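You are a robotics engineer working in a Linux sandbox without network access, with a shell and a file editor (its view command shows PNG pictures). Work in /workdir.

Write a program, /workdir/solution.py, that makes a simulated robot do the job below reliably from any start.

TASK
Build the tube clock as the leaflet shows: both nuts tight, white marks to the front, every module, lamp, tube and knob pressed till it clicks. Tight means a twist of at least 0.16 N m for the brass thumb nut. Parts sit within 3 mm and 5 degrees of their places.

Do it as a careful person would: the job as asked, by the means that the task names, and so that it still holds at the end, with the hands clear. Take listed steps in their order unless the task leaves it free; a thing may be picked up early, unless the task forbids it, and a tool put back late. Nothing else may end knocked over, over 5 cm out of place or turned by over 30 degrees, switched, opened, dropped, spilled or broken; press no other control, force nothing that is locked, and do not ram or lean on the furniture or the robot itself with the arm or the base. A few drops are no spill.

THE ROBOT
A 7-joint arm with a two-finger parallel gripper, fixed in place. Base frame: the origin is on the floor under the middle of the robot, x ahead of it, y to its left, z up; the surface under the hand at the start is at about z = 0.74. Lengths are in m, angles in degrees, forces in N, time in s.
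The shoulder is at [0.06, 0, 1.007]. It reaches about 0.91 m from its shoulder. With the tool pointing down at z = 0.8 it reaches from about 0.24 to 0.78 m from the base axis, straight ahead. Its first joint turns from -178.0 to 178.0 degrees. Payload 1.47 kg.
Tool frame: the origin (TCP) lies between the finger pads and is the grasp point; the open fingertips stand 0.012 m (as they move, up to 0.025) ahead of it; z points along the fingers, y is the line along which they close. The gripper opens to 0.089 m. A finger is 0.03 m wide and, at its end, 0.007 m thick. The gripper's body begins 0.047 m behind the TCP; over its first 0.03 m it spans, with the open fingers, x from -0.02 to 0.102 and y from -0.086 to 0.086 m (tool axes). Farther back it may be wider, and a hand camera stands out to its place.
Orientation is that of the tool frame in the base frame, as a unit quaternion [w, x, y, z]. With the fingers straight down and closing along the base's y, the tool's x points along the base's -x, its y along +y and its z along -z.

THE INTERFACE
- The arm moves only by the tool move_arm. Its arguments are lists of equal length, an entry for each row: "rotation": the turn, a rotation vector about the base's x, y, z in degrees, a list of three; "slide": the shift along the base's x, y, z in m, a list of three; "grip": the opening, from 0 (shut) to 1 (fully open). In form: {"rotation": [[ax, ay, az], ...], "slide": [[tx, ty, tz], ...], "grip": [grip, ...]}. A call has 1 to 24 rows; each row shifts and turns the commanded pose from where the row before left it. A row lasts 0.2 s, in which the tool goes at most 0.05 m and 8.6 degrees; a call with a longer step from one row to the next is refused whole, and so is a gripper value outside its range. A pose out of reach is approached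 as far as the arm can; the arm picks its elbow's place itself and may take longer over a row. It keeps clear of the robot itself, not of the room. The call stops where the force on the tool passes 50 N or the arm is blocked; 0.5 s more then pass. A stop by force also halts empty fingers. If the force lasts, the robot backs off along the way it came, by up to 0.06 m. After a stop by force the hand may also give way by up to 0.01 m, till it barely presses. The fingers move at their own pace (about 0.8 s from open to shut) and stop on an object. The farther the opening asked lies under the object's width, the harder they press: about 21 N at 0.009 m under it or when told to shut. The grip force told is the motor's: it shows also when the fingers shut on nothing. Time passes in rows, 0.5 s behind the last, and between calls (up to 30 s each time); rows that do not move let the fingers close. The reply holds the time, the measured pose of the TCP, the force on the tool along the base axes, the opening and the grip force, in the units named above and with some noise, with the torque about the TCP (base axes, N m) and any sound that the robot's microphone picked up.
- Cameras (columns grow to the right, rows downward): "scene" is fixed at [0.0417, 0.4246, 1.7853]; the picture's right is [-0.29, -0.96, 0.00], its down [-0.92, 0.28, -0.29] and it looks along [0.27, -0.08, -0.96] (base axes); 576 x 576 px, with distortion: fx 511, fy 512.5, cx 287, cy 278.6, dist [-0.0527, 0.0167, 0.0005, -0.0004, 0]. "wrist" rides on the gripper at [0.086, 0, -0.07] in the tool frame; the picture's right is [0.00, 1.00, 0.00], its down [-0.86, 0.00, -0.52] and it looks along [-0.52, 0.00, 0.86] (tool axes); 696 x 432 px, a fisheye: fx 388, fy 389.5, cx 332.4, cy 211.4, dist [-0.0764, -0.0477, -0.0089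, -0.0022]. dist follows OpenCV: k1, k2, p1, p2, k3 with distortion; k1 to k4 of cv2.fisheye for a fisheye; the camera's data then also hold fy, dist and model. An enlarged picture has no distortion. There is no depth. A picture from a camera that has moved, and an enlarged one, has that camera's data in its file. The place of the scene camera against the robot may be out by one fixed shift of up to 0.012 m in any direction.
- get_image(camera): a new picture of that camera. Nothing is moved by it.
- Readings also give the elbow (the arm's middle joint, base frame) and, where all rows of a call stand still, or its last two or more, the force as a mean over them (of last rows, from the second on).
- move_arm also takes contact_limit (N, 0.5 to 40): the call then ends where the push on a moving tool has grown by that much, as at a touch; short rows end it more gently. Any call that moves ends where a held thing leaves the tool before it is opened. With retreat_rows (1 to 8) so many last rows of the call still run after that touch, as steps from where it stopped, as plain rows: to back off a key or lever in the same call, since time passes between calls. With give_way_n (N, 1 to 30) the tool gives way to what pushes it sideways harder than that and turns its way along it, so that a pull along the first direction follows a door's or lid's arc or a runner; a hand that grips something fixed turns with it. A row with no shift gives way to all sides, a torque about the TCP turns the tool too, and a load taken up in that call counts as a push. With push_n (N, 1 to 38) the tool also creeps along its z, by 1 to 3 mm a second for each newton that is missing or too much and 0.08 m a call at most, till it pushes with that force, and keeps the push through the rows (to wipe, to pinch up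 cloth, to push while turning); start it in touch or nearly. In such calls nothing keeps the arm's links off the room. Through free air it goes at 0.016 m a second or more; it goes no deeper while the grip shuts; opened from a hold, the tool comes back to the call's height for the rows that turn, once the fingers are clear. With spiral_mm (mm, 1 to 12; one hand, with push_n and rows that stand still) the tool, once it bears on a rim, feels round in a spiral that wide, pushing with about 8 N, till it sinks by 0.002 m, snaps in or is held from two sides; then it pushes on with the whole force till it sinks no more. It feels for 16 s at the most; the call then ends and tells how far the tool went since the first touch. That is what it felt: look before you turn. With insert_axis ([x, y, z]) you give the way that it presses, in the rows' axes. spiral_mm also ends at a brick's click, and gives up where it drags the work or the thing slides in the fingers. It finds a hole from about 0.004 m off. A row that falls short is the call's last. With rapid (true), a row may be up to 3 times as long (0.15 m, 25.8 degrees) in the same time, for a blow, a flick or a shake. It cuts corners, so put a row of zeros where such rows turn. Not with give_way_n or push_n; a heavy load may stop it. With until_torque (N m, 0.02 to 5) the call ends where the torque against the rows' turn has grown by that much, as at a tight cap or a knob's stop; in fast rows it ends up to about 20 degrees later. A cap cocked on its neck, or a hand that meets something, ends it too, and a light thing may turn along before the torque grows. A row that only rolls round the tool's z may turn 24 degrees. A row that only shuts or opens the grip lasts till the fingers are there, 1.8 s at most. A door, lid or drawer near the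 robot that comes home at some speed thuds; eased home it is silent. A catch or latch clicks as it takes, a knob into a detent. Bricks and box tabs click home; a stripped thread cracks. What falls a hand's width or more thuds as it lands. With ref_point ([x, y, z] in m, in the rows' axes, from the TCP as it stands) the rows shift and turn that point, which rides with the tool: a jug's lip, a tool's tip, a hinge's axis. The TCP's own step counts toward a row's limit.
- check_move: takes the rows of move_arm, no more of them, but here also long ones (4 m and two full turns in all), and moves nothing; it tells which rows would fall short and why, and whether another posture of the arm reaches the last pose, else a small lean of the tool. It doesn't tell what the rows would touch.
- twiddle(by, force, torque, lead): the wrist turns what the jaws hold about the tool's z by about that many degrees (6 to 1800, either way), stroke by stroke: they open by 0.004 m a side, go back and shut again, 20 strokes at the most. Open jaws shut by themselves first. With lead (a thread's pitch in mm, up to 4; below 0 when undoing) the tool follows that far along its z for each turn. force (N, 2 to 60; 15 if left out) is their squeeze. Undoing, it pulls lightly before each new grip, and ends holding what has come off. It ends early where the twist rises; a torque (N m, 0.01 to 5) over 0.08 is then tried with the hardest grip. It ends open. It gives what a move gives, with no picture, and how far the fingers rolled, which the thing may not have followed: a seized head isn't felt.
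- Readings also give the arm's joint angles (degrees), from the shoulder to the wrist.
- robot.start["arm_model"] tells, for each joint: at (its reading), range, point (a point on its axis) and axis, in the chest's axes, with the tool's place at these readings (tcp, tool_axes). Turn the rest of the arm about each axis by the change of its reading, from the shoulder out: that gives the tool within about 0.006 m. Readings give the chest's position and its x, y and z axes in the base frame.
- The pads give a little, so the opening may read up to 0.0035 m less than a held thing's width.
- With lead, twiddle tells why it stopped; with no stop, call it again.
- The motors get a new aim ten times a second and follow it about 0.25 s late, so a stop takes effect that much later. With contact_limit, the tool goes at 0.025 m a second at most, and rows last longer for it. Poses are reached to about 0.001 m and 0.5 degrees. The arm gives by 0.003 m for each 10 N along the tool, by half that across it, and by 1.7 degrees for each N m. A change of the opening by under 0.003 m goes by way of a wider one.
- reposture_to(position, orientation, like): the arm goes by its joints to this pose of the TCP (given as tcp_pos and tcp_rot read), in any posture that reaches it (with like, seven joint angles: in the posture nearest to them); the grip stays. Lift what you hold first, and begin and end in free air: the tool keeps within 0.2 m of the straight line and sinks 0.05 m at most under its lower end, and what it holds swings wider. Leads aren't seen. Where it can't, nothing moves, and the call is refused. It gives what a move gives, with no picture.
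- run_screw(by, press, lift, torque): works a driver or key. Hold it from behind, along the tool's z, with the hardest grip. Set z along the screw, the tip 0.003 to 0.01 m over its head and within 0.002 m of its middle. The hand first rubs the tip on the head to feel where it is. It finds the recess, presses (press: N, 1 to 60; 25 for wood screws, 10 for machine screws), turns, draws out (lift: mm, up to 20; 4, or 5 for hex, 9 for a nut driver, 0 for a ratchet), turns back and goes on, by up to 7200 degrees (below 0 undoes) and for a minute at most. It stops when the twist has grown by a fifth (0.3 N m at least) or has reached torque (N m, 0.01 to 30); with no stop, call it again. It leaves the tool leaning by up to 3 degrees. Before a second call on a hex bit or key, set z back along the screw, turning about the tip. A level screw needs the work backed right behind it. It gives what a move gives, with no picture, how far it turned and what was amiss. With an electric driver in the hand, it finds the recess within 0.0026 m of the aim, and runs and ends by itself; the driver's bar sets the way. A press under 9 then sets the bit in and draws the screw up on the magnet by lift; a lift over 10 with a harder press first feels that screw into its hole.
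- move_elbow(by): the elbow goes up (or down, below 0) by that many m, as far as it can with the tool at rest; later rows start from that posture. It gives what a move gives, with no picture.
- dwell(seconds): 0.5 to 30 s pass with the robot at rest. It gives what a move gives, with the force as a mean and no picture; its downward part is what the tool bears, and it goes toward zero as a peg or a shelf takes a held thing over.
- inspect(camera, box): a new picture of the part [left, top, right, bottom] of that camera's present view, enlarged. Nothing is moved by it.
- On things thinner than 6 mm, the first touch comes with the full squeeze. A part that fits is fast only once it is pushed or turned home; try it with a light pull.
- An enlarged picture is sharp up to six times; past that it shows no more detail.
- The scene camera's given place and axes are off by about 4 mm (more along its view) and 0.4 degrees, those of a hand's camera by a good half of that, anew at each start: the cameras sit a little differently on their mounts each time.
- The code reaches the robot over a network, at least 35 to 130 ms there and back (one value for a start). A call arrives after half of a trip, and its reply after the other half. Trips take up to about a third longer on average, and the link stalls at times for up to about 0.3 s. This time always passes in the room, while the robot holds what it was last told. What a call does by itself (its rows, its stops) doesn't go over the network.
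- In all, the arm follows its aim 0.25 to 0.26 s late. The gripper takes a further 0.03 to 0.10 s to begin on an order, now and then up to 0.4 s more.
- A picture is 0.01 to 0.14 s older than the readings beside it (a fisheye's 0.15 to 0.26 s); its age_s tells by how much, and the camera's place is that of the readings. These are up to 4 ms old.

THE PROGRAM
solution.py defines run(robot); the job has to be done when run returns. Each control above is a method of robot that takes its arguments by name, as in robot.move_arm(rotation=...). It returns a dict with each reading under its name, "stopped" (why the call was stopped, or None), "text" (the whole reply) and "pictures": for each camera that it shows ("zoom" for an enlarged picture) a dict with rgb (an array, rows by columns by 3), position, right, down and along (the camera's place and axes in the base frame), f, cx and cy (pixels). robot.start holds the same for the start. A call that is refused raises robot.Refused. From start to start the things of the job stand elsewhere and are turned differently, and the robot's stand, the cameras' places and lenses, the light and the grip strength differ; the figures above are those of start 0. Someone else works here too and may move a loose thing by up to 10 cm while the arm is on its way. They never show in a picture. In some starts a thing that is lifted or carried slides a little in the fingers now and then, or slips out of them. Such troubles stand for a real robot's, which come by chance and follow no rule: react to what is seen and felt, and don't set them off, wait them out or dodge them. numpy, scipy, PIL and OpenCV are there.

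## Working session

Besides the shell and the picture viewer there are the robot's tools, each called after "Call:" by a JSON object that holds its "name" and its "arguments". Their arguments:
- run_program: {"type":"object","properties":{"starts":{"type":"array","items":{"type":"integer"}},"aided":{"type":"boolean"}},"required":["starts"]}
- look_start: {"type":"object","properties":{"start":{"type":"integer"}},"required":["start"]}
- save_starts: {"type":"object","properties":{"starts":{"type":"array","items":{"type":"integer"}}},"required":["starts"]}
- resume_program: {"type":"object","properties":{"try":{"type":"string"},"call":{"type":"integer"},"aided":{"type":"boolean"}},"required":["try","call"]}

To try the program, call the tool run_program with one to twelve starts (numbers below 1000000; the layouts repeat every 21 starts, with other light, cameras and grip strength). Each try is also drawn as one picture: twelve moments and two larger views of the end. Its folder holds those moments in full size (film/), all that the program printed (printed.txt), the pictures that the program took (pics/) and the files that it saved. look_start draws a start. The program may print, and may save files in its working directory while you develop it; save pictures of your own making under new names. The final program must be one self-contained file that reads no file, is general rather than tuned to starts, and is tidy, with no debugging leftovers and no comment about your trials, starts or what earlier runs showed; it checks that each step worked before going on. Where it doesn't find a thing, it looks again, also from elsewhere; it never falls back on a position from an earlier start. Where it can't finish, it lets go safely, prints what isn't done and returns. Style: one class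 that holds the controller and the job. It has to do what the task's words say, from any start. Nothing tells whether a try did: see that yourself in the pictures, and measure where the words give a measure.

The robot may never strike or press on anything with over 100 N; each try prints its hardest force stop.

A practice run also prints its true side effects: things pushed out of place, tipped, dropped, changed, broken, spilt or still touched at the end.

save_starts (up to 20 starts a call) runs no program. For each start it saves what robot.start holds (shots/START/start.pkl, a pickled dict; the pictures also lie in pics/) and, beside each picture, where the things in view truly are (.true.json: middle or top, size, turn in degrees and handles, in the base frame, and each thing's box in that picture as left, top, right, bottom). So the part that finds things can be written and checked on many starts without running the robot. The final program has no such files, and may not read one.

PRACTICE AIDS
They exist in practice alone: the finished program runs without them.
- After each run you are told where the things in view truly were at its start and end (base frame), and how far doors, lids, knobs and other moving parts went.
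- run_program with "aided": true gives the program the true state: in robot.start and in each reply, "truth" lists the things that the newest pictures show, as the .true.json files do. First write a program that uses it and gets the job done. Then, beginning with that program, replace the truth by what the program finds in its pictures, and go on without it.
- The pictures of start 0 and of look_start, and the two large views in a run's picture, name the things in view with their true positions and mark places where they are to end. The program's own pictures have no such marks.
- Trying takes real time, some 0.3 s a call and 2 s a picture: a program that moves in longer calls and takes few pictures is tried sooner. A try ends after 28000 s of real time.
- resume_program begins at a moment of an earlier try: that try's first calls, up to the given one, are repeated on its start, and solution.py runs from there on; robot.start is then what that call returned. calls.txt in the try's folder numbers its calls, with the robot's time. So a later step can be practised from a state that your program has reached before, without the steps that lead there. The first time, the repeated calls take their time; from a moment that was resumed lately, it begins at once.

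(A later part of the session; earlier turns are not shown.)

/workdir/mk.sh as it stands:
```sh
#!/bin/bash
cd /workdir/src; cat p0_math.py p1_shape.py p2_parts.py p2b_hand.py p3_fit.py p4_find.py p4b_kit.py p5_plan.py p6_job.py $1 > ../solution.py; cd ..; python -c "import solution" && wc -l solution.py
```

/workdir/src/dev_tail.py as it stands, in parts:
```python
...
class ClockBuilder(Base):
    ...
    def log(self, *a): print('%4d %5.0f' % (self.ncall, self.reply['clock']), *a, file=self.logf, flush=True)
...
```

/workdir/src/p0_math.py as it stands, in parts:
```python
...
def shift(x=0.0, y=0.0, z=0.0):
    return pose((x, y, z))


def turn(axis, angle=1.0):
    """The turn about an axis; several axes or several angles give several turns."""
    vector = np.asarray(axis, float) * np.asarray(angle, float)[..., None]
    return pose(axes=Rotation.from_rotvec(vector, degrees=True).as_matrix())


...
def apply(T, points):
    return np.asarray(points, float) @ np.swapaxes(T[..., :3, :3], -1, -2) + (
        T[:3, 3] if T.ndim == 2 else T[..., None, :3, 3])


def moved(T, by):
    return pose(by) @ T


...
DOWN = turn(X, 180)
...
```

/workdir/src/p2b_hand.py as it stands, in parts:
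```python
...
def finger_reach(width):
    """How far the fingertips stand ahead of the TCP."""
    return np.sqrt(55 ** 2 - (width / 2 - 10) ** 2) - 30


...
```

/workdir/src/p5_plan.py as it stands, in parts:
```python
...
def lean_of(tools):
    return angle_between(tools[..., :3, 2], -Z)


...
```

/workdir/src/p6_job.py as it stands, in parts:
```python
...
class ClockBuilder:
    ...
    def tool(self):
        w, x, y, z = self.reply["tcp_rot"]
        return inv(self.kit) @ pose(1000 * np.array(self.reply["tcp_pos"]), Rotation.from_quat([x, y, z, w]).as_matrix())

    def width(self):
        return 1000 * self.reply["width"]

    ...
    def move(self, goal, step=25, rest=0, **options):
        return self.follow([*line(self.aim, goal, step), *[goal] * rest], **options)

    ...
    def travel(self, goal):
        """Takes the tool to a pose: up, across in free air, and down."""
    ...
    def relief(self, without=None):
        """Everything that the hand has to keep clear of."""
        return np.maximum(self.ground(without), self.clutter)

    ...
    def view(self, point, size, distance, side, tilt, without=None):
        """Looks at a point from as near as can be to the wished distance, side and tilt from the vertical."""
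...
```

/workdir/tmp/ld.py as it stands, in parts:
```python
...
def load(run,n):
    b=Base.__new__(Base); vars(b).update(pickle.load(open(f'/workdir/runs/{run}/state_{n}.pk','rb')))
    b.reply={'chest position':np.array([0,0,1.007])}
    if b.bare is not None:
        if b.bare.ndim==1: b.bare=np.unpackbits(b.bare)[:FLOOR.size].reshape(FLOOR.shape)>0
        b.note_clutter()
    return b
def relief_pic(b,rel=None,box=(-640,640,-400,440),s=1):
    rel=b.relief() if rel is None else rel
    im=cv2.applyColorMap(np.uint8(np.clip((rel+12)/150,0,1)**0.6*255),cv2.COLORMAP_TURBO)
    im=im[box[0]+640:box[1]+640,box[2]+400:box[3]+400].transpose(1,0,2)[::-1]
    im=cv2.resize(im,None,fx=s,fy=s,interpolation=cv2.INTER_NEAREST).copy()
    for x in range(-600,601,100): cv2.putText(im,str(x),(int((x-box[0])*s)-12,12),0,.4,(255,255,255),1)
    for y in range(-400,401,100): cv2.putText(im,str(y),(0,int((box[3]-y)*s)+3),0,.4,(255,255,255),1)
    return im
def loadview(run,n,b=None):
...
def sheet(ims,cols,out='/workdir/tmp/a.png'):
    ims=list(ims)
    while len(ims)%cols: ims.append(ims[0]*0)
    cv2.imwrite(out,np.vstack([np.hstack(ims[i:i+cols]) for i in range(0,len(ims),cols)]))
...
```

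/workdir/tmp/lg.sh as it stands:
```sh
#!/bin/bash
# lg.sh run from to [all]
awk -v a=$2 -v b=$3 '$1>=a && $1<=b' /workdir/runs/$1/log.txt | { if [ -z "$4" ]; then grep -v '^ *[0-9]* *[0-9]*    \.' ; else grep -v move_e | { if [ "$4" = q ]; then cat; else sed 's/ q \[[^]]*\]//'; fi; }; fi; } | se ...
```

```bash
cd /workdir && tmp/lg.sh 025_start29 0 470 | grep -v ' look \|ADD [lnf]\|HOLD\|PICKED' | cut -c1-170 | head -90
```

```text
 14 36 KIT [358.4 386.5 751.8] -44.97 eye [0. 0.8 2.5] [-2.5 2.7 0.5] mat [40.7 50.4 56.3]
 50 96 ADD red module [-255.2 108.5 16.3] tilt 0 yaw -0 sup 0.64 mark 0.00
 50 96 ADD blue module [-345.3 108.2 13.8] tilt 0 yaw 90 sup 0.72 mark 0.00
 50 96 ADD yellow module [254.4 107.9 15.6] tilt 0 yaw 0 sup 0.66 mark 0.00
 50 96 ADD tube [-380.2 18.3 41. ] tilt 0 yaw -4 sup 0.66 mark 0.01
 50 96 ADD tube [-315.1 18.4 41. ] tilt 0 yaw 35 sup 0.65 mark 1.26
 50 96 ADD tube [-250. 18.4 41. ] tilt 0 yaw 0 sup 0.68 mark 1.05
 50 96 ADD tube [249.8 18. 41. ] tilt 0 yaw 20 sup 0.69 mark 0.94
 50 96 ADD tube [333.6 66.9 13.1] tilt 91 yaw -163 sup 0.62 mark 0.20
 50 96 ADD tube [289.8 80.4 12.8] tilt 90 yaw 177 sup 0.56 mark 0.24
 50 96 ADD knob [381.9 112.1 8.7] tilt 0 yaw 80 sup 0.55 mark 0.00
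 50 96 ADD knob [321.8 114.7 8.7] tilt 0 yaw -36 sup 0.55 mark 0.00
 50 96 ADD spacer [-437.5 -77.9 -5.4] tilt 3 yaw -120 sup 0.70 mark 0.00
 50 96 ADD spacer [-211. -169.8 -5. ] tilt 0 yaw -78 sup 0.80 mark 0.00
 50 96 ATTEMPT tube None real 290
 50 96 EXAMINE tube [333.6 66.9 13.1] tilt 91 yaw -163
 55 141 SEEN tube [333.6 67.4 13. ] tilt 90 yaw -164 sup 0.56 mark 0.09 views 2
 55 141 PLAN 5.3s cost 5.71 w 25 gap 3.5 tip [ 3.8 -1.8 27.3] lean 23 -> 68 cam 105 -> 150 to tube [380. 18. 41.] tilt 0 yaw 176
 68 173 ATTEMPT tube None real 372
 68 173 EXAMINE tube [289.8 80.4 12.8] tilt 90 yaw 177
 75 195 SEEN tube [289.7 80.5 12.8] tilt 90 yaw -27 sup 0.68 mark 0.29 views 2
 75 195 PLAN 0.9s none
 75 195 PLAN 0.9s cost 5.83 w 25 gap 6.5 tip [ 4.3 0.1 26.7] lean 23 -> 68 cam 91 -> 120 to tube [250. 18. 41.] tilt 0 yaw 119
 75 195 EXAMINE tube [249.8 18. 41. ] tilt 0 yaw 20
 78 211 SEEN tube [249.4 18.5 41. ] tilt 0 yaw 20 sup 0.78 mark 1.53 views 1
 78 211 PLAN 0.6s cost 0.25 w 25 gap 6.5 tip [ 0. 0. 35.] lean 0 -> 0 cam 125 -> 15 to tube [315. 18. 41.] tilt 0 yaw -90
 92 240 ATTEMPT tube None real 466
 92 240 EXAMINE tube [289.7 80.5 12.8] tilt 90 yaw -27
 97 255 SEEN tube [290. 80.8 12.4] tilt 90 yaw 27 sup 0.67 mark 0.02 views 2
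 97 255 PLAN 1.2s none
 97 255 PLAN 1.1s cost 5.74 w 25 gap 6.5 tip [ 4.2 0. 27.3] lean 22 -> 68 cam 91 -> 120 to tube [250. 18. 41.] tilt 0 yaw 120
 97 255 EXAMINE tube [315. 18. 41.] tilt 0 yaw -90
 99 265 SEEN tube [315.4 18.7 40.9] tilt 0 yaw -90 sup 0.78 mark 1.55 views 1
 99 265 PLAN 0.9s cost 0.26 w 25 gap 6.5 tip [ 0. 0. 35.] lean 0 -> 0 cam 45 -> 105 to tube [250. 18. 41.] tilt 0 yaw -30
 113 292 ATTEMPT tube None real 534
 113 292 EXAMINE tube [290. 80.8 12.4] tilt 90 yaw 27
 119 310 SEEN tube [289.8 80.7 12.9] tilt 90 yaw -35 sup 0.68 mark 0.31 views 2
 119 310 PLAN 1.4s none
 119 310 PLAN 1.1s cost 5.88 w 25 gap 6.5 tip [ 4.3 0. 26.7] lean 23 -> 68 cam 91 -> 135 to tube [250. 18. 41.] tilt 0 yaw 134
 119 310 EXAMINE tube [250. 18. 41.] tilt 0 yaw -30
 121 322 SEEN tube [250.1 18.3 41. ] tilt 0 yaw -30 sup 0.76 mark 1.48 views 1
 121 322 PLAN 0.9s cost 0.26 w 25 gap 6.5 tip [ 0. 0. 35.] lean 0 -> 0 cam 15 -> 90 to tube [315. 18. 41.] tilt 0 yaw 45
 136 352 ATTEMPT tube None real 629
 136 352 EXAMINE tube [289.8 80.7 12.9] tilt 90 yaw -35
 142 370 SEEN tube [289.8 80.7 12.8] tilt 90 yaw -179 sup 0.67 mark 0.05 views 2
 142 370 PLAN 1.1s none
 142 370 PLAN 1.5s cost 5.88 w 25 gap 6.5 tip [ 3.8 -2.1 26.7] lean 23 -> 68 cam 91 -> 120 to tube [250. 18. 41.] tilt 0 yaw 149
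 142 370 EXAMINE tube [315. 18. 41.] tilt 0 yaw 45
 145 386 SEEN tube [315.8 18.7 41. ] tilt 0 yaw 45 sup 0.75 mark 1.35 views 1
 145 386 PLAN 0.8s cost 0.24 w 25 gap 6.5 tip [ 0. 0. 35.] lean 0 -> 0 cam 30 -> 120 to tube [250. 18. 41.] tilt 0 yaw 135
 158 411 ATTEMPT tube None real 696
 158 411 EXAMINE tube [289.8 80.7 12.8] tilt 90 yaw -179
 164 430 SEEN tube [289.5 80.6 12.8] tilt 90 yaw -156 sup 0.67 mark 0.27 views 2
 164 430 PLAN 1.3s none
 164 430 PLAN 1.1s cost 5.81 w 25 gap 6.5 tip [ 4.3 -0.1 26.7] lean 23 -> 68 cam 91 -> -30 to tube [315. 18. 41.] tilt 0 yaw -29
 164 430 EXAMINE tube [250. 18. 41.] tilt 0 yaw 135
 168 445 SEEN tube [250.5 18.2 41. ] tilt 0 yaw 135 sup 0.77 mark 1.02 views 1
 168 445 PLAN 0.8s cost 0.24 w 25 gap 6.5 tip [ 0. 0. 35.] lean 0 -> 0 cam 120 -> 15 to tube [315. 18. 41.] tilt 0 yaw 30
 181 470 ATTEMPT tube None real 755
 181 470 EXAMINE tube [289.5 80.6 12.8] tilt 90 yaw -156
 186 484 SEEN tube [289.9 80.4 12.8] tilt 90 yaw -179 sup 0.69 mark 0.00 views 2
 186 484 PLAN 0.7s none
 186 484 PLAN 0.7s cost 5.87 w 25 gap 6.5 tip [ 3.7 -2.2 26.7] lean 23 -> 68 cam 91 -> 120 to tube [250. 18. 41.] tilt 0 yaw 151
 186 484 EXAMINE tube [315. 18. 41.] tilt 0 yaw 30
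 189 499 SEEN tube [315.4 18.5 41. ] tilt 0 yaw 30 sup 0.76 mark 1.45 views 1
 189 499 PLAN 0.5s cost 0.18 w 25 gap 6.5 tip [ 0. 0. 35.] lean 0 -> 0 cam 75 -> 60 to tube [250. 18. 41.] tilt 0 yaw 15
 203 523 ATTEMPT tube None real 809
 203 523 EXAMINE tube [289.9 80.4 12.8] tilt 90 yaw -179
 208 539 SEEN tube [289.7 80.7 12.8] tilt 90 yaw -164 sup 0.68 mark 0.30 views 2
 208 539 PLAN 0.7s none
 208 539 PLAN 0.7s cost 5.89 w 25 gap 6.5 tip [ 4.3 -0.1 26.7] lean 23 -> 68 cam 91 -> 120 to tube [250. 18. 41.] tilt 0 yaw 121
 208 539 EXAMINE tube [250. 18. 41.] tilt 0 yaw 15
 211 555 SEEN tube [250.2 18.7 40.9] tilt 0 yaw 15 sup 0.79 mark 1.53 views 1
 211 555 PLAN 0.7s cost 0.26 w 25 gap 6.5 tip [ 0. 0. 35.] lean 0 -> 0 cam 30 -> 120 to tube [315. 18. 41.] tilt 0 yaw 105
 224 580 ATTEMPT tube None real 868
 224 580 EXAMINE tube [289.7 80.7 12.8] tilt 90 yaw -164
 230 598 SEEN tube [289.8 80.8 12.9] tilt 90 yaw -179 sup 0.68 mark 0.11 views 2
 230 598 PLAN 1.2s none
 230 598 PLAN 1.4s cost 5.92 w 25 gap 6.5 tip [ 3.3 -2.8 26.7] lean 23 -> 68 cam 91 -> 120 to tube [250. 18. 41.] tilt 0 yaw 160
 230 598 EXAMINE tube [315. 18. 41.] tilt 0 yaw 105
 234 614 SEEN tube [314.1 18.8 41. ] tilt 0 yaw 105 sup 0.71 mark 1.22 views 1
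 234 614 PLAN 0.8s cost 0.26 w 25 gap 6.5 tip [ 0. 0. 35.] lean 0 -> 0 cam 90 -> 15 to tube [250. 18. 41.] tilt 0 yaw 30
 247 638 ATTEMPT tube None real 928
 247 638 EXAMINE tube [289.8 80.8 12.9] tilt 90 yaw -179
 252 654 SEEN tube [289.7 80.5 12.9] tilt 90 yaw 179 sup 0.67 mark 0.42 views 2
 252 654 PLAN 0.9s none
 252 654 PLAN 0.9s cost 5.94 w 25 gap 6.5 tip [-4.1 -1.4 26.7] lean 23 -> 68 cam 91 -> 120 to tube [250. 18. 41.] tilt 0 yaw -80
 252 654 EXAMINE tube [250. 18. 41.] tilt 0 yaw 30
 255 669 SEEN tube [250.6 16.7 40.9] tilt 0 yaw 30 sup 0.77 mark 1.51 views 1
 255 669 PLAN 0.6s cost 0.28 w 25 gap 6.5 tip [ 0. 0. 35.] lean 0 -> 0 cam 105 -> 45 to tube [315. 18. 41.] tilt 0 yaw -30
```

```bash
cd /workdir && n=$(grep "ATTEMPT spacer" runs/025_start29/log.txt | sed -n 2p | awk '{print $1}'); tmp/lg.sh 025_start29 $n $((n+32)) all | cut -c1-190; echo; n=$(grep "ATTEMPT spacer" runs/025_start31/log.txt | sed -n 2p | awk '{print $1}'); tmp/lg.sh 025_start31 $n $((n+8)) all | cut -c1-190; cat src/p2b_hand.py
```

```text
 339 886 look [-152. 0. 31.] 44 TRUE brass spacer [-152. 0.1 31.2] tilt 0 yaw -137
 339 886 SITS True
 339 886 ATTEMPT spacer [152. 0. 24.] real 1264
 339 886 EXAMINE spacer [-437.5 -77.9 -5.4] tilt 3 yaw -120
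 340 891 . move_a 16 [-401.4 -73.9 128.1] lean 9 F [-0.1 0.1 0. ] Mz 0.01 w 88.1 
 341 891 look [-437.5 -77.9 -5.4] 44 TRUE brass spacer [-437.7 -77.5 -4.8] tilt 0 yaw 139
 341 891 SEEN spacer [-437.5 -78.1 -5.4] tilt 1 yaw -120 sup 0.82 mark 0.00 views 1
 341 891 PLAN 1.0s none
 341 891 PLAN 4.7s none
 341 891 PLAN 4.3s none
 341 891 PLAN 5.2s none
 341 891 PLAN 4.0s none
 341 891 PLAN 4.3s none
 342 923 . move_a 24 [-433. -91.4 116.7] lean 12 F [-0.3 -0.1 -1.4] Mz 0.02 w 0.0 
 343 924 . move_a 5 [-433.8 -91.1 52.9] lean 12 F [ 0.6 -0.6 0. ] Mz -0.01 w 0.0 
 344 927 . move_a 8 {cl3} [-433.3 -91.4 27.1] lean 12 F [1.4 0.7 0.6] Mz 0.02 w 0.0 stopped in row 8: the force on the tool changed by as much a 
 345 928 . move_a 1 [-433.5 -91.2 28.1] lean 12 F [-0. -0.6 0.2] Mz 0.00 w 0.0 
 346 930 . move_a 9 {cl5} [-431.8 -66.1 27.7] lean 12 F [ 0.8 -0.4 0.6] Mz 0.00 w 0.0 
 347 931 . move_a 3 [-432.1 -69.3 57.6] lean 12 F [ 0.2 -0.2 -0.2] Mz 0.02 w 0.0 
 348 936 . move_a 20 [-427.1 -186.9 260.4] lean 6 F [0.5 0.6 0. ] Mz -0.01 w 88.8 
 349 936 look [-437.5 -78.1 -0. ] 330 TRUE brass spacer [-437.7 -77.5 -4.8] tilt 0 yaw 139
 351 943 . move_a 24 [-420.6 -140.2 272.2] lean 11 F [ 0.6 -0.2 0.4] Mz 0.00 w 88.8 
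 352 947 . move_a 16 [-417.4 -112.5 278.3] lean 15 F [-0.8 -0.6 -0.3] Mz -0.01 w 88.8 
 353 947 look [-437.5 -78.1 -0. ] 330 TRUE brass spacer [-437.7 -77.5 -4.8] tilt 0 yaw 139
 354 949 . move_a 8 [-330.9 -67.7 261.1] lean 6 F [ 0.3 -0.3 0. ] Mz 0.01 w 88.8 
 355 949 look [-437.5 -78.1 -0. ] 330 TRUE brass spacer [-437.7 -77.5 -4.8] tilt 0 yaw 139
 355 949 ADD spacer [-437.1 -77.9 -5. ] tilt 0 yaw 177 sup 0.56 mark 0.00
 355 949 ATTEMPT spacer [152. 0. 24.] real 1335
 355 949 EXAMINE spacer [-437.1 -77.9 -5. ] tilt 0 yaw 177
 356 956 . move_a 9 [-401.1 -74.7 126.5] lean 9 F [-0. -0.1 0.8] Mz 0.02 w 88.8 
 357 956 look [-437.1 -77.9 -5. ] 44 TRUE brass spacer [-437.7 -77.5 -4.8] tilt 0 yaw 139
 357 956 SEEN spacer [-437. -77.7 -5. ] tilt 0 yaw 177 sup 0.67 mark 0.00 views 1
 357 956 PLAN 1.6s none
 357 956 PLAN 5.3s none
 357 956 PLAN 4.6s none
 357 956 PLAN 3.5s none
 357 956 PLAN 3.3s none
 357 956 PLAN 5.2s none
 358 988 . move_a 24 [-433.4 -90.9 116.6] lean 12 F [ 0.9 0.5 -0.4] Mz -0.02 w 0.1 
 359 989 . move_a 5 [-433. -90.6 51.8] lean 12 F [-0.4 1.3 0.2] Mz 0.00 w 0.1 
 360 992 . move_a 8 {cl3} [-433.1 -90.6 27.2] lean 12 F [0.1 0.3 0.7] Mz 0.02 w 0.1 stopped in row 8: the force on the tool changed by as much a 
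 361 992 . move_a 1 [-433.1 -90.6 28.1] lean 12 F [ 0.1 -0.7 0.8] Mz -0.01 w 0.1 
 362 995 . move_a 9 {cl5} [-430.9 -65.2 27.4] lean 12 F [0.4 0.1 0.1] Mz 0.00 w 0.1 
 363 996 . move_a 3 [-431.3 -68.8 57.7] lean 12 F [ 1.1 0.3 -0.6] Mz 0.00 w 0.1 
 364 1001 . move_a 20 [-426.9 -186.3 260.7] lean 6 F [-0.1 0.4 -0.4] Mz 0.00 w 88.9 
 365 1001 look [-437. -77.7 -0. ] 330 TRUE brass spacer [-437.7 -77.5 -4.8] tilt 0 yaw 139
 367 1008 . move_a 24 [-420.6 -139.8 271.4] lean 11 F [-0.4 -0.7 0.1] Mz -0.02 w 88.9 
 368 1012 . move_a 16 [-416.6 -112.2 278.4] lean 15 F [ 1.1 -0.6 -0.2] Mz -0.02 w 88.9 
 369 1012 look [-437. -77.7 -0. ] 330 TRUE brass spacer [-437.7 -77.5 -4.8] tilt 0 yaw 139
 370 1014 . move_a 8 [-329. -66.6 260.7] lean 6 F [-0.3 0. -0.1] Mz -0.01 w 88.9 
 371 1014 look [-437. -77.7 -0. ] 330 TRUE brass spacer [-437.7 -77.5 -4.8] tilt 0 yaw 139
 371 1014 ADD spacer [-437.3 -77.8 -5. ] tilt 0 yaw 128 sup 0.75 mark 0.00
 371 1014 ATTEMPT spacer [152. 0. 24.] real 1410
 371 1014 EXAMINE spacer [-437.3 -77.8 -5. ] tilt 0 yaw 128

 121 328 look [-152. 0. 31.] 44 TRUE brass spacer [-152.3 0.1 31.2] tilt 0 yaw 135
 121 328 SITS True
 121 328 ATTEMPT spacer [152. 0. 24.] real 689
 121 328 EXAMINE spacer [-447.6 -20.1 -5.2] tilt 90 yaw -90
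 122 334 . move_a 24 [-405.4 -20.7 130.2] lean 9 F [-0.8 0.4 0.5] Mz -0.02 w 88.7 
 123 334 look [-447.6 -20.1 -5.2] 74 TRUE brass spacer [-447.9 -20.8 -4.8] tilt 90 yaw 89
 124 342 . move_a 24 [-432.4 -46.5 131.1] lean 7 F [-0.1 0.1 0.5] Mz -0.03 w 88.7 
 125 345 . move_a 16 [-447.8 -62.1 132.3] lean 9 F [ 0.1 0.4 -0.3] Mz 0.01 w 88.7 
 126 345 look [-447.8 -20.6 -5.2] 74 TRUE brass spacer [-447.9 -20.8 -4.8] tilt 90 yaw 89
 126 345 SEEN spacer [-447.7 -20.5 -5.2] tilt 90 yaw 89 sup 0.72 mark 0.00 views 2
 126 345 PLAN 0.2s none
 126 345 PLAN 1.1s none
 126 345 PLAN 1.0s none
 126 345 PLAN 1.0s none
 126 345 PLAN 1.0s none
 126 345 PLAN 1.3s none
 126 345 RECOVER : the spacer can't be reached
 127 356 . move_a 1 [-447.8 -62. 132.2] lean 9 F [-0.1 0.1 -0.3] Mz 0.01 w 88.7 
 128 357 . move_a 1 [-448.5 -63. 139.2] lean 9 F [-0. -0.6 0.5] Mz 0.03 w 88.7 
 128 357 ATTEMPT spacer [152. 0. 24.] real 717
 128 357 EXAMINE spacer [-447.7 -20.5 -5.2] tilt 90 yaw 89
 129 362 . move_a 24 [-421.9 -36.4 134. ] lean 6 F [-0.9 -0.2 -0.1] Mz 0.00 w 88.4 


# ---------------------------------------------------------------------------
# The hand, in the tool frame.
# ---------------------------------------------------------------------------
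WIDEST = 88.5
PAD = np.array([[-15.5, -40], [15.5, -40], [15.5, -2], [13.5, 0], [-13.5, 0], [-15.5, -2]])


def finger_reach(width):
    """How far the fingertips stand ahead of the TCP."""
    return np.sqrt(55 ** 2 - (width / 2 - 10) ** 2) - 30


def block(x, y, z):
    return np.array(list(itertools.product(x, y, z)), float)


def finger(width):
    """The corners of a finger's pad, its holder and its links."""
    y, tip = width / 2, finger_reach(width)
    links = [(y + 2, tip - 42), (y + 6, tip - 33), (y + 21, tip - 35), (y + 36, tip - 55),
             (54 + 0.39 * width, -38 - 0.3 * width), (54 + 0.39 * width, -95), (0, -60)]
    return [np.array([(x, y + out, tip + z) for x, z in PAD for out in (0, 6.5)]),
            block((-8, 8), (y + 6, y + 13), (tip - 45, tip - 8)),
            np.array([(x, y, z) for y, z in links for x in (-15, 15)])]


@functools.cache
def fingers(narrow, wide):
    """The room that the fingers sweep between two openings."""
    swept = [np.vstack(pair) * (1, side, 1) for pair in zip(finger(narrow), finger(wide)) for side in (-1, 1)]
    return shape([solid(corners) for corners in swept], step=6)


PALM = shape([solid(np.vstack([block((-26, 26), (-53, 53), [-44]), block((-40, 40), (-53, 53), (-130, -150))])),
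              solid(block((30, 113), (-17, 17), (-60, -104))), solid(block((-62, -30), (-19, 19), (-75, -138))),
              solid(prism(circle(45, sides=8), -230, -150))], step=11)


@functools.cache
def hand_points(narrow, wide):
    forms = fingers(narrow, wide), PALM
    points = np.vstack([points[:, :3] for form in forms for points in (form.corners, form.edges, form.skin)])
    return points[(points[:, 2] > -80) | (length(points[:, :2]) > 42)]
```

```bash
cd /workdir && cat > tmp/c5.py <<'EOF'
from ld import *
ims=[]
for run,n,vs,c in (('025_start29',339,(341,349,353),(-437,-78)),('025_start31',121,(123,126),(-447,-20))):
    b=load(run,n)
    for k in vs:
        v=loadview(run,k); ims.append(cv2.resize(v.rgb[::-1,::-1,::-1],(480,480)))
    ims.append(relief_pic(b,box=(c[0]-60,c[0]+60,c[1]-60,c[1]+60),s=4))
    print(b.relief()[c[0]+640-30:c[0]+640+14,c[1]+400].round())
sheet(ims,4)
EOF
cd tmp; python c5.py
```

```text
[ 74.  74.  74.  74.  74.  73.  73.  73.  73.  73.  73. -12. -12. -12. -12. -12. -12. -12. -12. -12. -12. -12. -12.   2.   2.   2.   2.   2.   2.   2.   2.   2.   2.   1.   1.   1.   1.  -0.  -0.
  -0.  -0.  -0.  -0.  -0.]
[ 75.  75.  75.  74.  74.  74.  74.  74.  74.  74.  74.  74.  74.  74.  74.  74.  73.  73.  73.  73.  73.  73. -12.   2.   2.   2.   2.   2.   2.   2.   2.   2.   2.   2.   2.   2.   2. -12. -12.
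 -12. -12. -12. -12. -12.]
```

View /workdir/tmp/a.png

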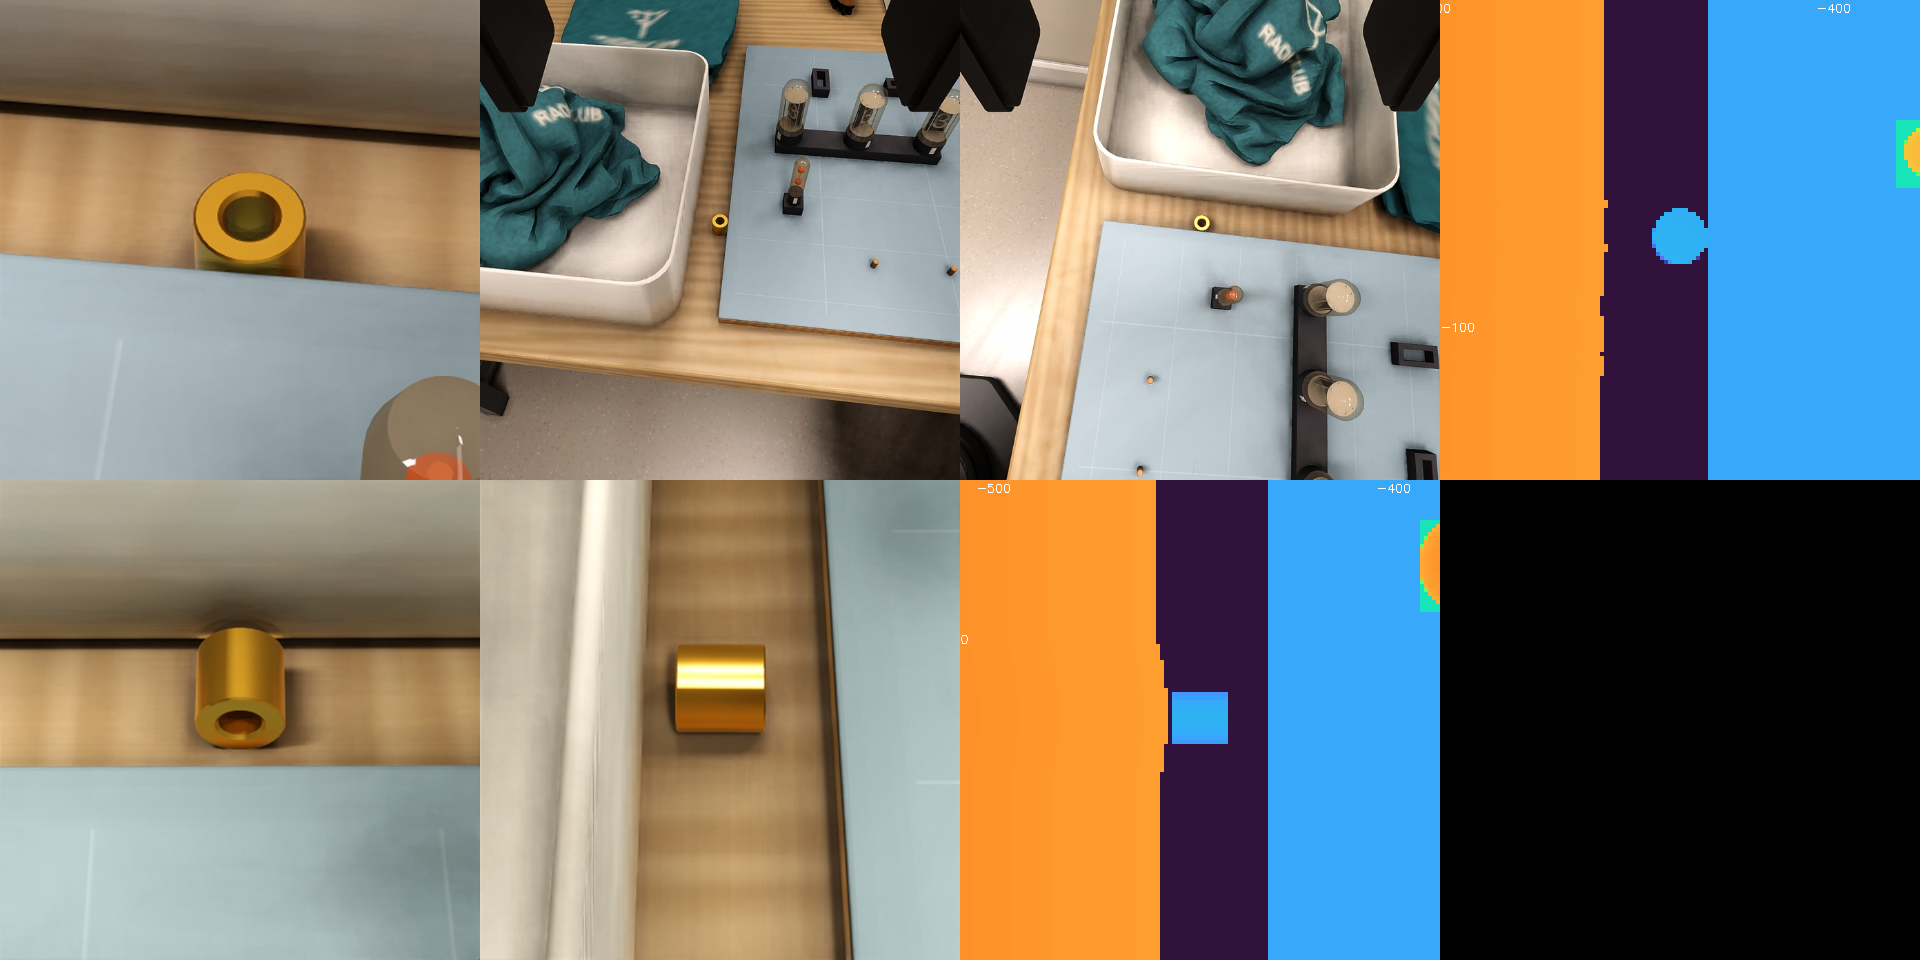

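```bash
cd /workdir && cat > src/dev_exp.py <<'EOF'
Logged = ClockBuilder
class ClockBuilder(Logged):
    def build(self):
        def at(x, y, z, lean, w=20):
            return shift(x, y, z) @ turn(Y, lean) @ DOWN @ shift(z=-finger_reach(w))
        def tip(): return apply(self.tool(), finger_reach(self.width()) * Z)
        def rep(s): self.log('X', s, tip(), 'lean %.1f' % lean_of(self.tool()), np.array(self.reply['wrist_force']) @ self.kit[:3, :3], str(self.reply['stopped'])[:30])
        self.view(np.array([-450, -90, 0.]), 200, 250, -60, 25)
        self.opening = 20
        self.travel(at(-432, -100, 90, 12)); self.move(at(-432, -100, 8, 12), 5, contact_limit=3); rep('down')
        self.move(at(-432, -100, -3, 12), 1, contact_limit=2); rep('mat top')
        self.move(at(-434, -100, 9, 12), 3, rest=2)
        self.move(at(-452, -100, 9, 12), 1, contact_limit=2); rep('wall')
        self.move(moved(self.aim, -5 * X), 0.5, contact_limit=6); rep('wall 6N')
        self.move(at(-436, -100, 9, 12), 3, rest=2)
        self.move(at(-456, -100, 9, 12), 1, contact_limit=2); rep('wall again')
        x = tip()[0] + 0.4
        self.move(at(x, -100, 9, 12), 3, rest=2)
        self.move(at(x, -100, -9, 12), 1, contact_limit=2); rep('down along the wall')
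        self.move(moved(self.aim, 5 * X), 0.5, contact_limit=2); rep('mat edge')
        self.move(moved(self.aim, (0, 0, 90)), 10)
        self.view(np.array([-450, -90, 0.]), 200, 250, -60, 25)
EOF
cp runs/025_start31/state_121.pk tmp/resume1.pk; ./mk.sh "dev_tail.py dev_exp.py"
```

```text
1821 solution.py
```

Call:
{"name": "resume_program", "arguments": {"try": "025_start31", "call": 121, "aided": true}}

```text
start 31: the program ran to its end; ended at 390 s after 21 calls; force stops 0; side effects: none; picture: runs/026_start31/film.png
truly, at the start (base frame, m): brass spacer middle [0.037, 0.551, 0.759], turned 89.0 degrees; brass spacer middle [0.062, 0.724, 0.747], turned 44.0 degrees; gold fascia middle [0.316, 0.344, 0.768], turned -45.0 degrees; brass thumb nut middle [0.495, 0.17, 0.76], turned -45.0 degrees; brass thumb nut middle [0.537, 0.127, 0.76], turned -45.0 degrees; digit tube middle [0.23, 0.612, 0.793], turned -45.0 degrees; digit tube middle [0.184, 0.658, 0.793], turned -10.0 degrees; digit tube middle [0.138, 0.704, 0.793], turned -95.0 degrees; digit tube middle [0.583, 0.258, 0.793], turned -25.0 degrees; digit tube middle [0.629, 0.212, 0.793], turned -115.0 degrees; digit tube middle [0.675, 0.166, 0.793], turned -45.0 degrees; colon lamp middle [0.088, 0.647, 0.787], turned -45.0 degrees; colon lamp middle [0.619, 0.117, 0.787], turned -45.0 degrees; red power module middle [0.29, 0.679, 0.768], turned -45.0 degrees; blue timer module middle [0.226, 0.743, 0.766], turned 45.0 degrees; yellow receiver module middle [0.65, 0.318, 0.767], turned -45.0 degrees
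truly, at the end (base frame, m): brass spacer middle [0.286, 0.53, 0.783], turned 90.0 degrees; brass spacer middle [0.062, 0.724, 0.747], turned 44.0 degrees; gold fascia middle [0.316, 0.344, 0.768], turned -45.0 degrees; brass thumb nut middle [0.495, 0.17, 0.76], turned -45.0 degrees; brass thumb nut middle [0.537, 0.127, 0.76], turned -45.0 degrees; digit tube middle [0.23, 0.612, 0.793], turned -45.0 degrees; digit tube middle [0.184, 0.658, 0.793], turned -10.0 degrees; digit tube middle [0.138, 0.704, 0.793], turned -95.0 degrees; digit tube middle [0.583, 0.258, 0.793], turned -25.0 degrees; digit tube middle [0.629, 0.212, 0.793], turned -115.0 degrees; digit tube middle [0.675, 0.166, 0.793], turned -45.0 degrees; colon lamp middle [0.088, 0.647, 0.787], turned -45.0 degrees; colon lamp middle [0.619, 0.117, 0.787], turned -45.0 degrees; red power module middle [0.385, 0.516, 0.79], turned -45.0 degrees; blue timer module middle [0.436, 0.465, 0.787], turned -45.0 degrees; yellow receiver module middle [0.487, 0.414, 0.789], turned -45.0 degrees
Not done: spacer, fascia, nut, lamp, tube, knob.
```

```bash
cd /workdir; grep ' X ' runs/026_start31/log.txt | cut -c1-150 | head -50
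```

```text
 128   350 X down [-432.3  -99.5    6.7] lean 11.9 [ 0.1 -0.1 -0.9] None
 129   352 X mat top [-431.9 -100.1    3.6] lean 11.9 [ 0.1 -0.2  1.6] stopped in row 6: the force on
 131   358 X wall [-451.6 -100.1    9.3] lean 11.9 [ 0.7 -0.1  0.2] stopped in row 18: the force o
 132   361 X wall 6N [-456.2 -100.2    8.5] lean 11.9 [0.6 0.6 0. ] None
 134   368 X wall again [-456.   -99.6    8.9] lean 11.9 [ 0.3 -0.7  0.3] None
 136   374 X down along the wall [-455.5  -99.7   -7.9] lean 11.9 [0.4 0.4 0. ] None
 137   377 X mat edge [-450.7 -100.    -8.3] lean 11.9 [-0.1  0.4 -0.6] None
```

```bash
cd /workdir; ls; ls src tmp; wc -l src/*.py; cat mk.sh
```

```text
mk.sh
pics
runs
shots
solution.py
src
src_bak1
src_bak2
src_bak3
start0
tmp
src:
dev_arm.py
dev_exp.py
dev_tail.py
p0_math.py
p1_shape.py
p2_parts.py
p2b_hand.py
p3_fit.py
p4_find.py
p4b_kit.py
p5_plan.py
p6_job.py

tmp:
a.png
b.png
base.py
c1.py
c2.py
c3.py
c4.py
c5.py
cal0.py
cal1.py
cal12.pkl
cal15.pkl
col.py
col2.py
col3.py
d12.npy
d15.npy
dev.py
e1.py
e10.py
e11.py
e12.py
e12b.py
e13.py
e2.py
e3.py
e5.py
e6.py
e7.py
e8.py
e9.py
ed.py
head.py
ld.py
lg.sh
look.py
m0.png
m1.png
m1.py
m15.png
m2.png
m2.py
m20.png
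m3.png
m3.py
m4.py
m5.py
mm.py
mont.py
o1.py
o1.txt
o15.txt
o2.py
o2.txt
o20.txt
o3.py
pl1.py
q.py
r1.txt
reg.py
resume1.pk
s1.py
sc.py
t1.py
t2.py
t3.py
t4.py
tab.py
tab2.py
top.log
v0.py
v1.py
x0.py
x1.py
x2.py
x3.py
x4.py
    73 src/dev_arm.py
    22 src/dev_exp.py
    81 src/dev_tail.py
    88 src/p0_math.py
    99 src/p1_shape.py
   137 src/p2_parts.py
    45 src/p2b_hand.py
   143 src/p3_fit.py
   305 src/p4_find.py
   105 src/p4b_kit.py
   174 src/p5_plan.py
   622 src/p6_job.py
  1894 total
#!/bin/bash
cd /workdir/src; cat p0_math.py p1_shape.py p2_parts.py p2b_hand.py p3_fit.py p4_find.py p4b_kit.py p5_plan.py p6_job.py $1 > ../solution.py; cd ..; python -c "import solution" && wc -l solution.py
```

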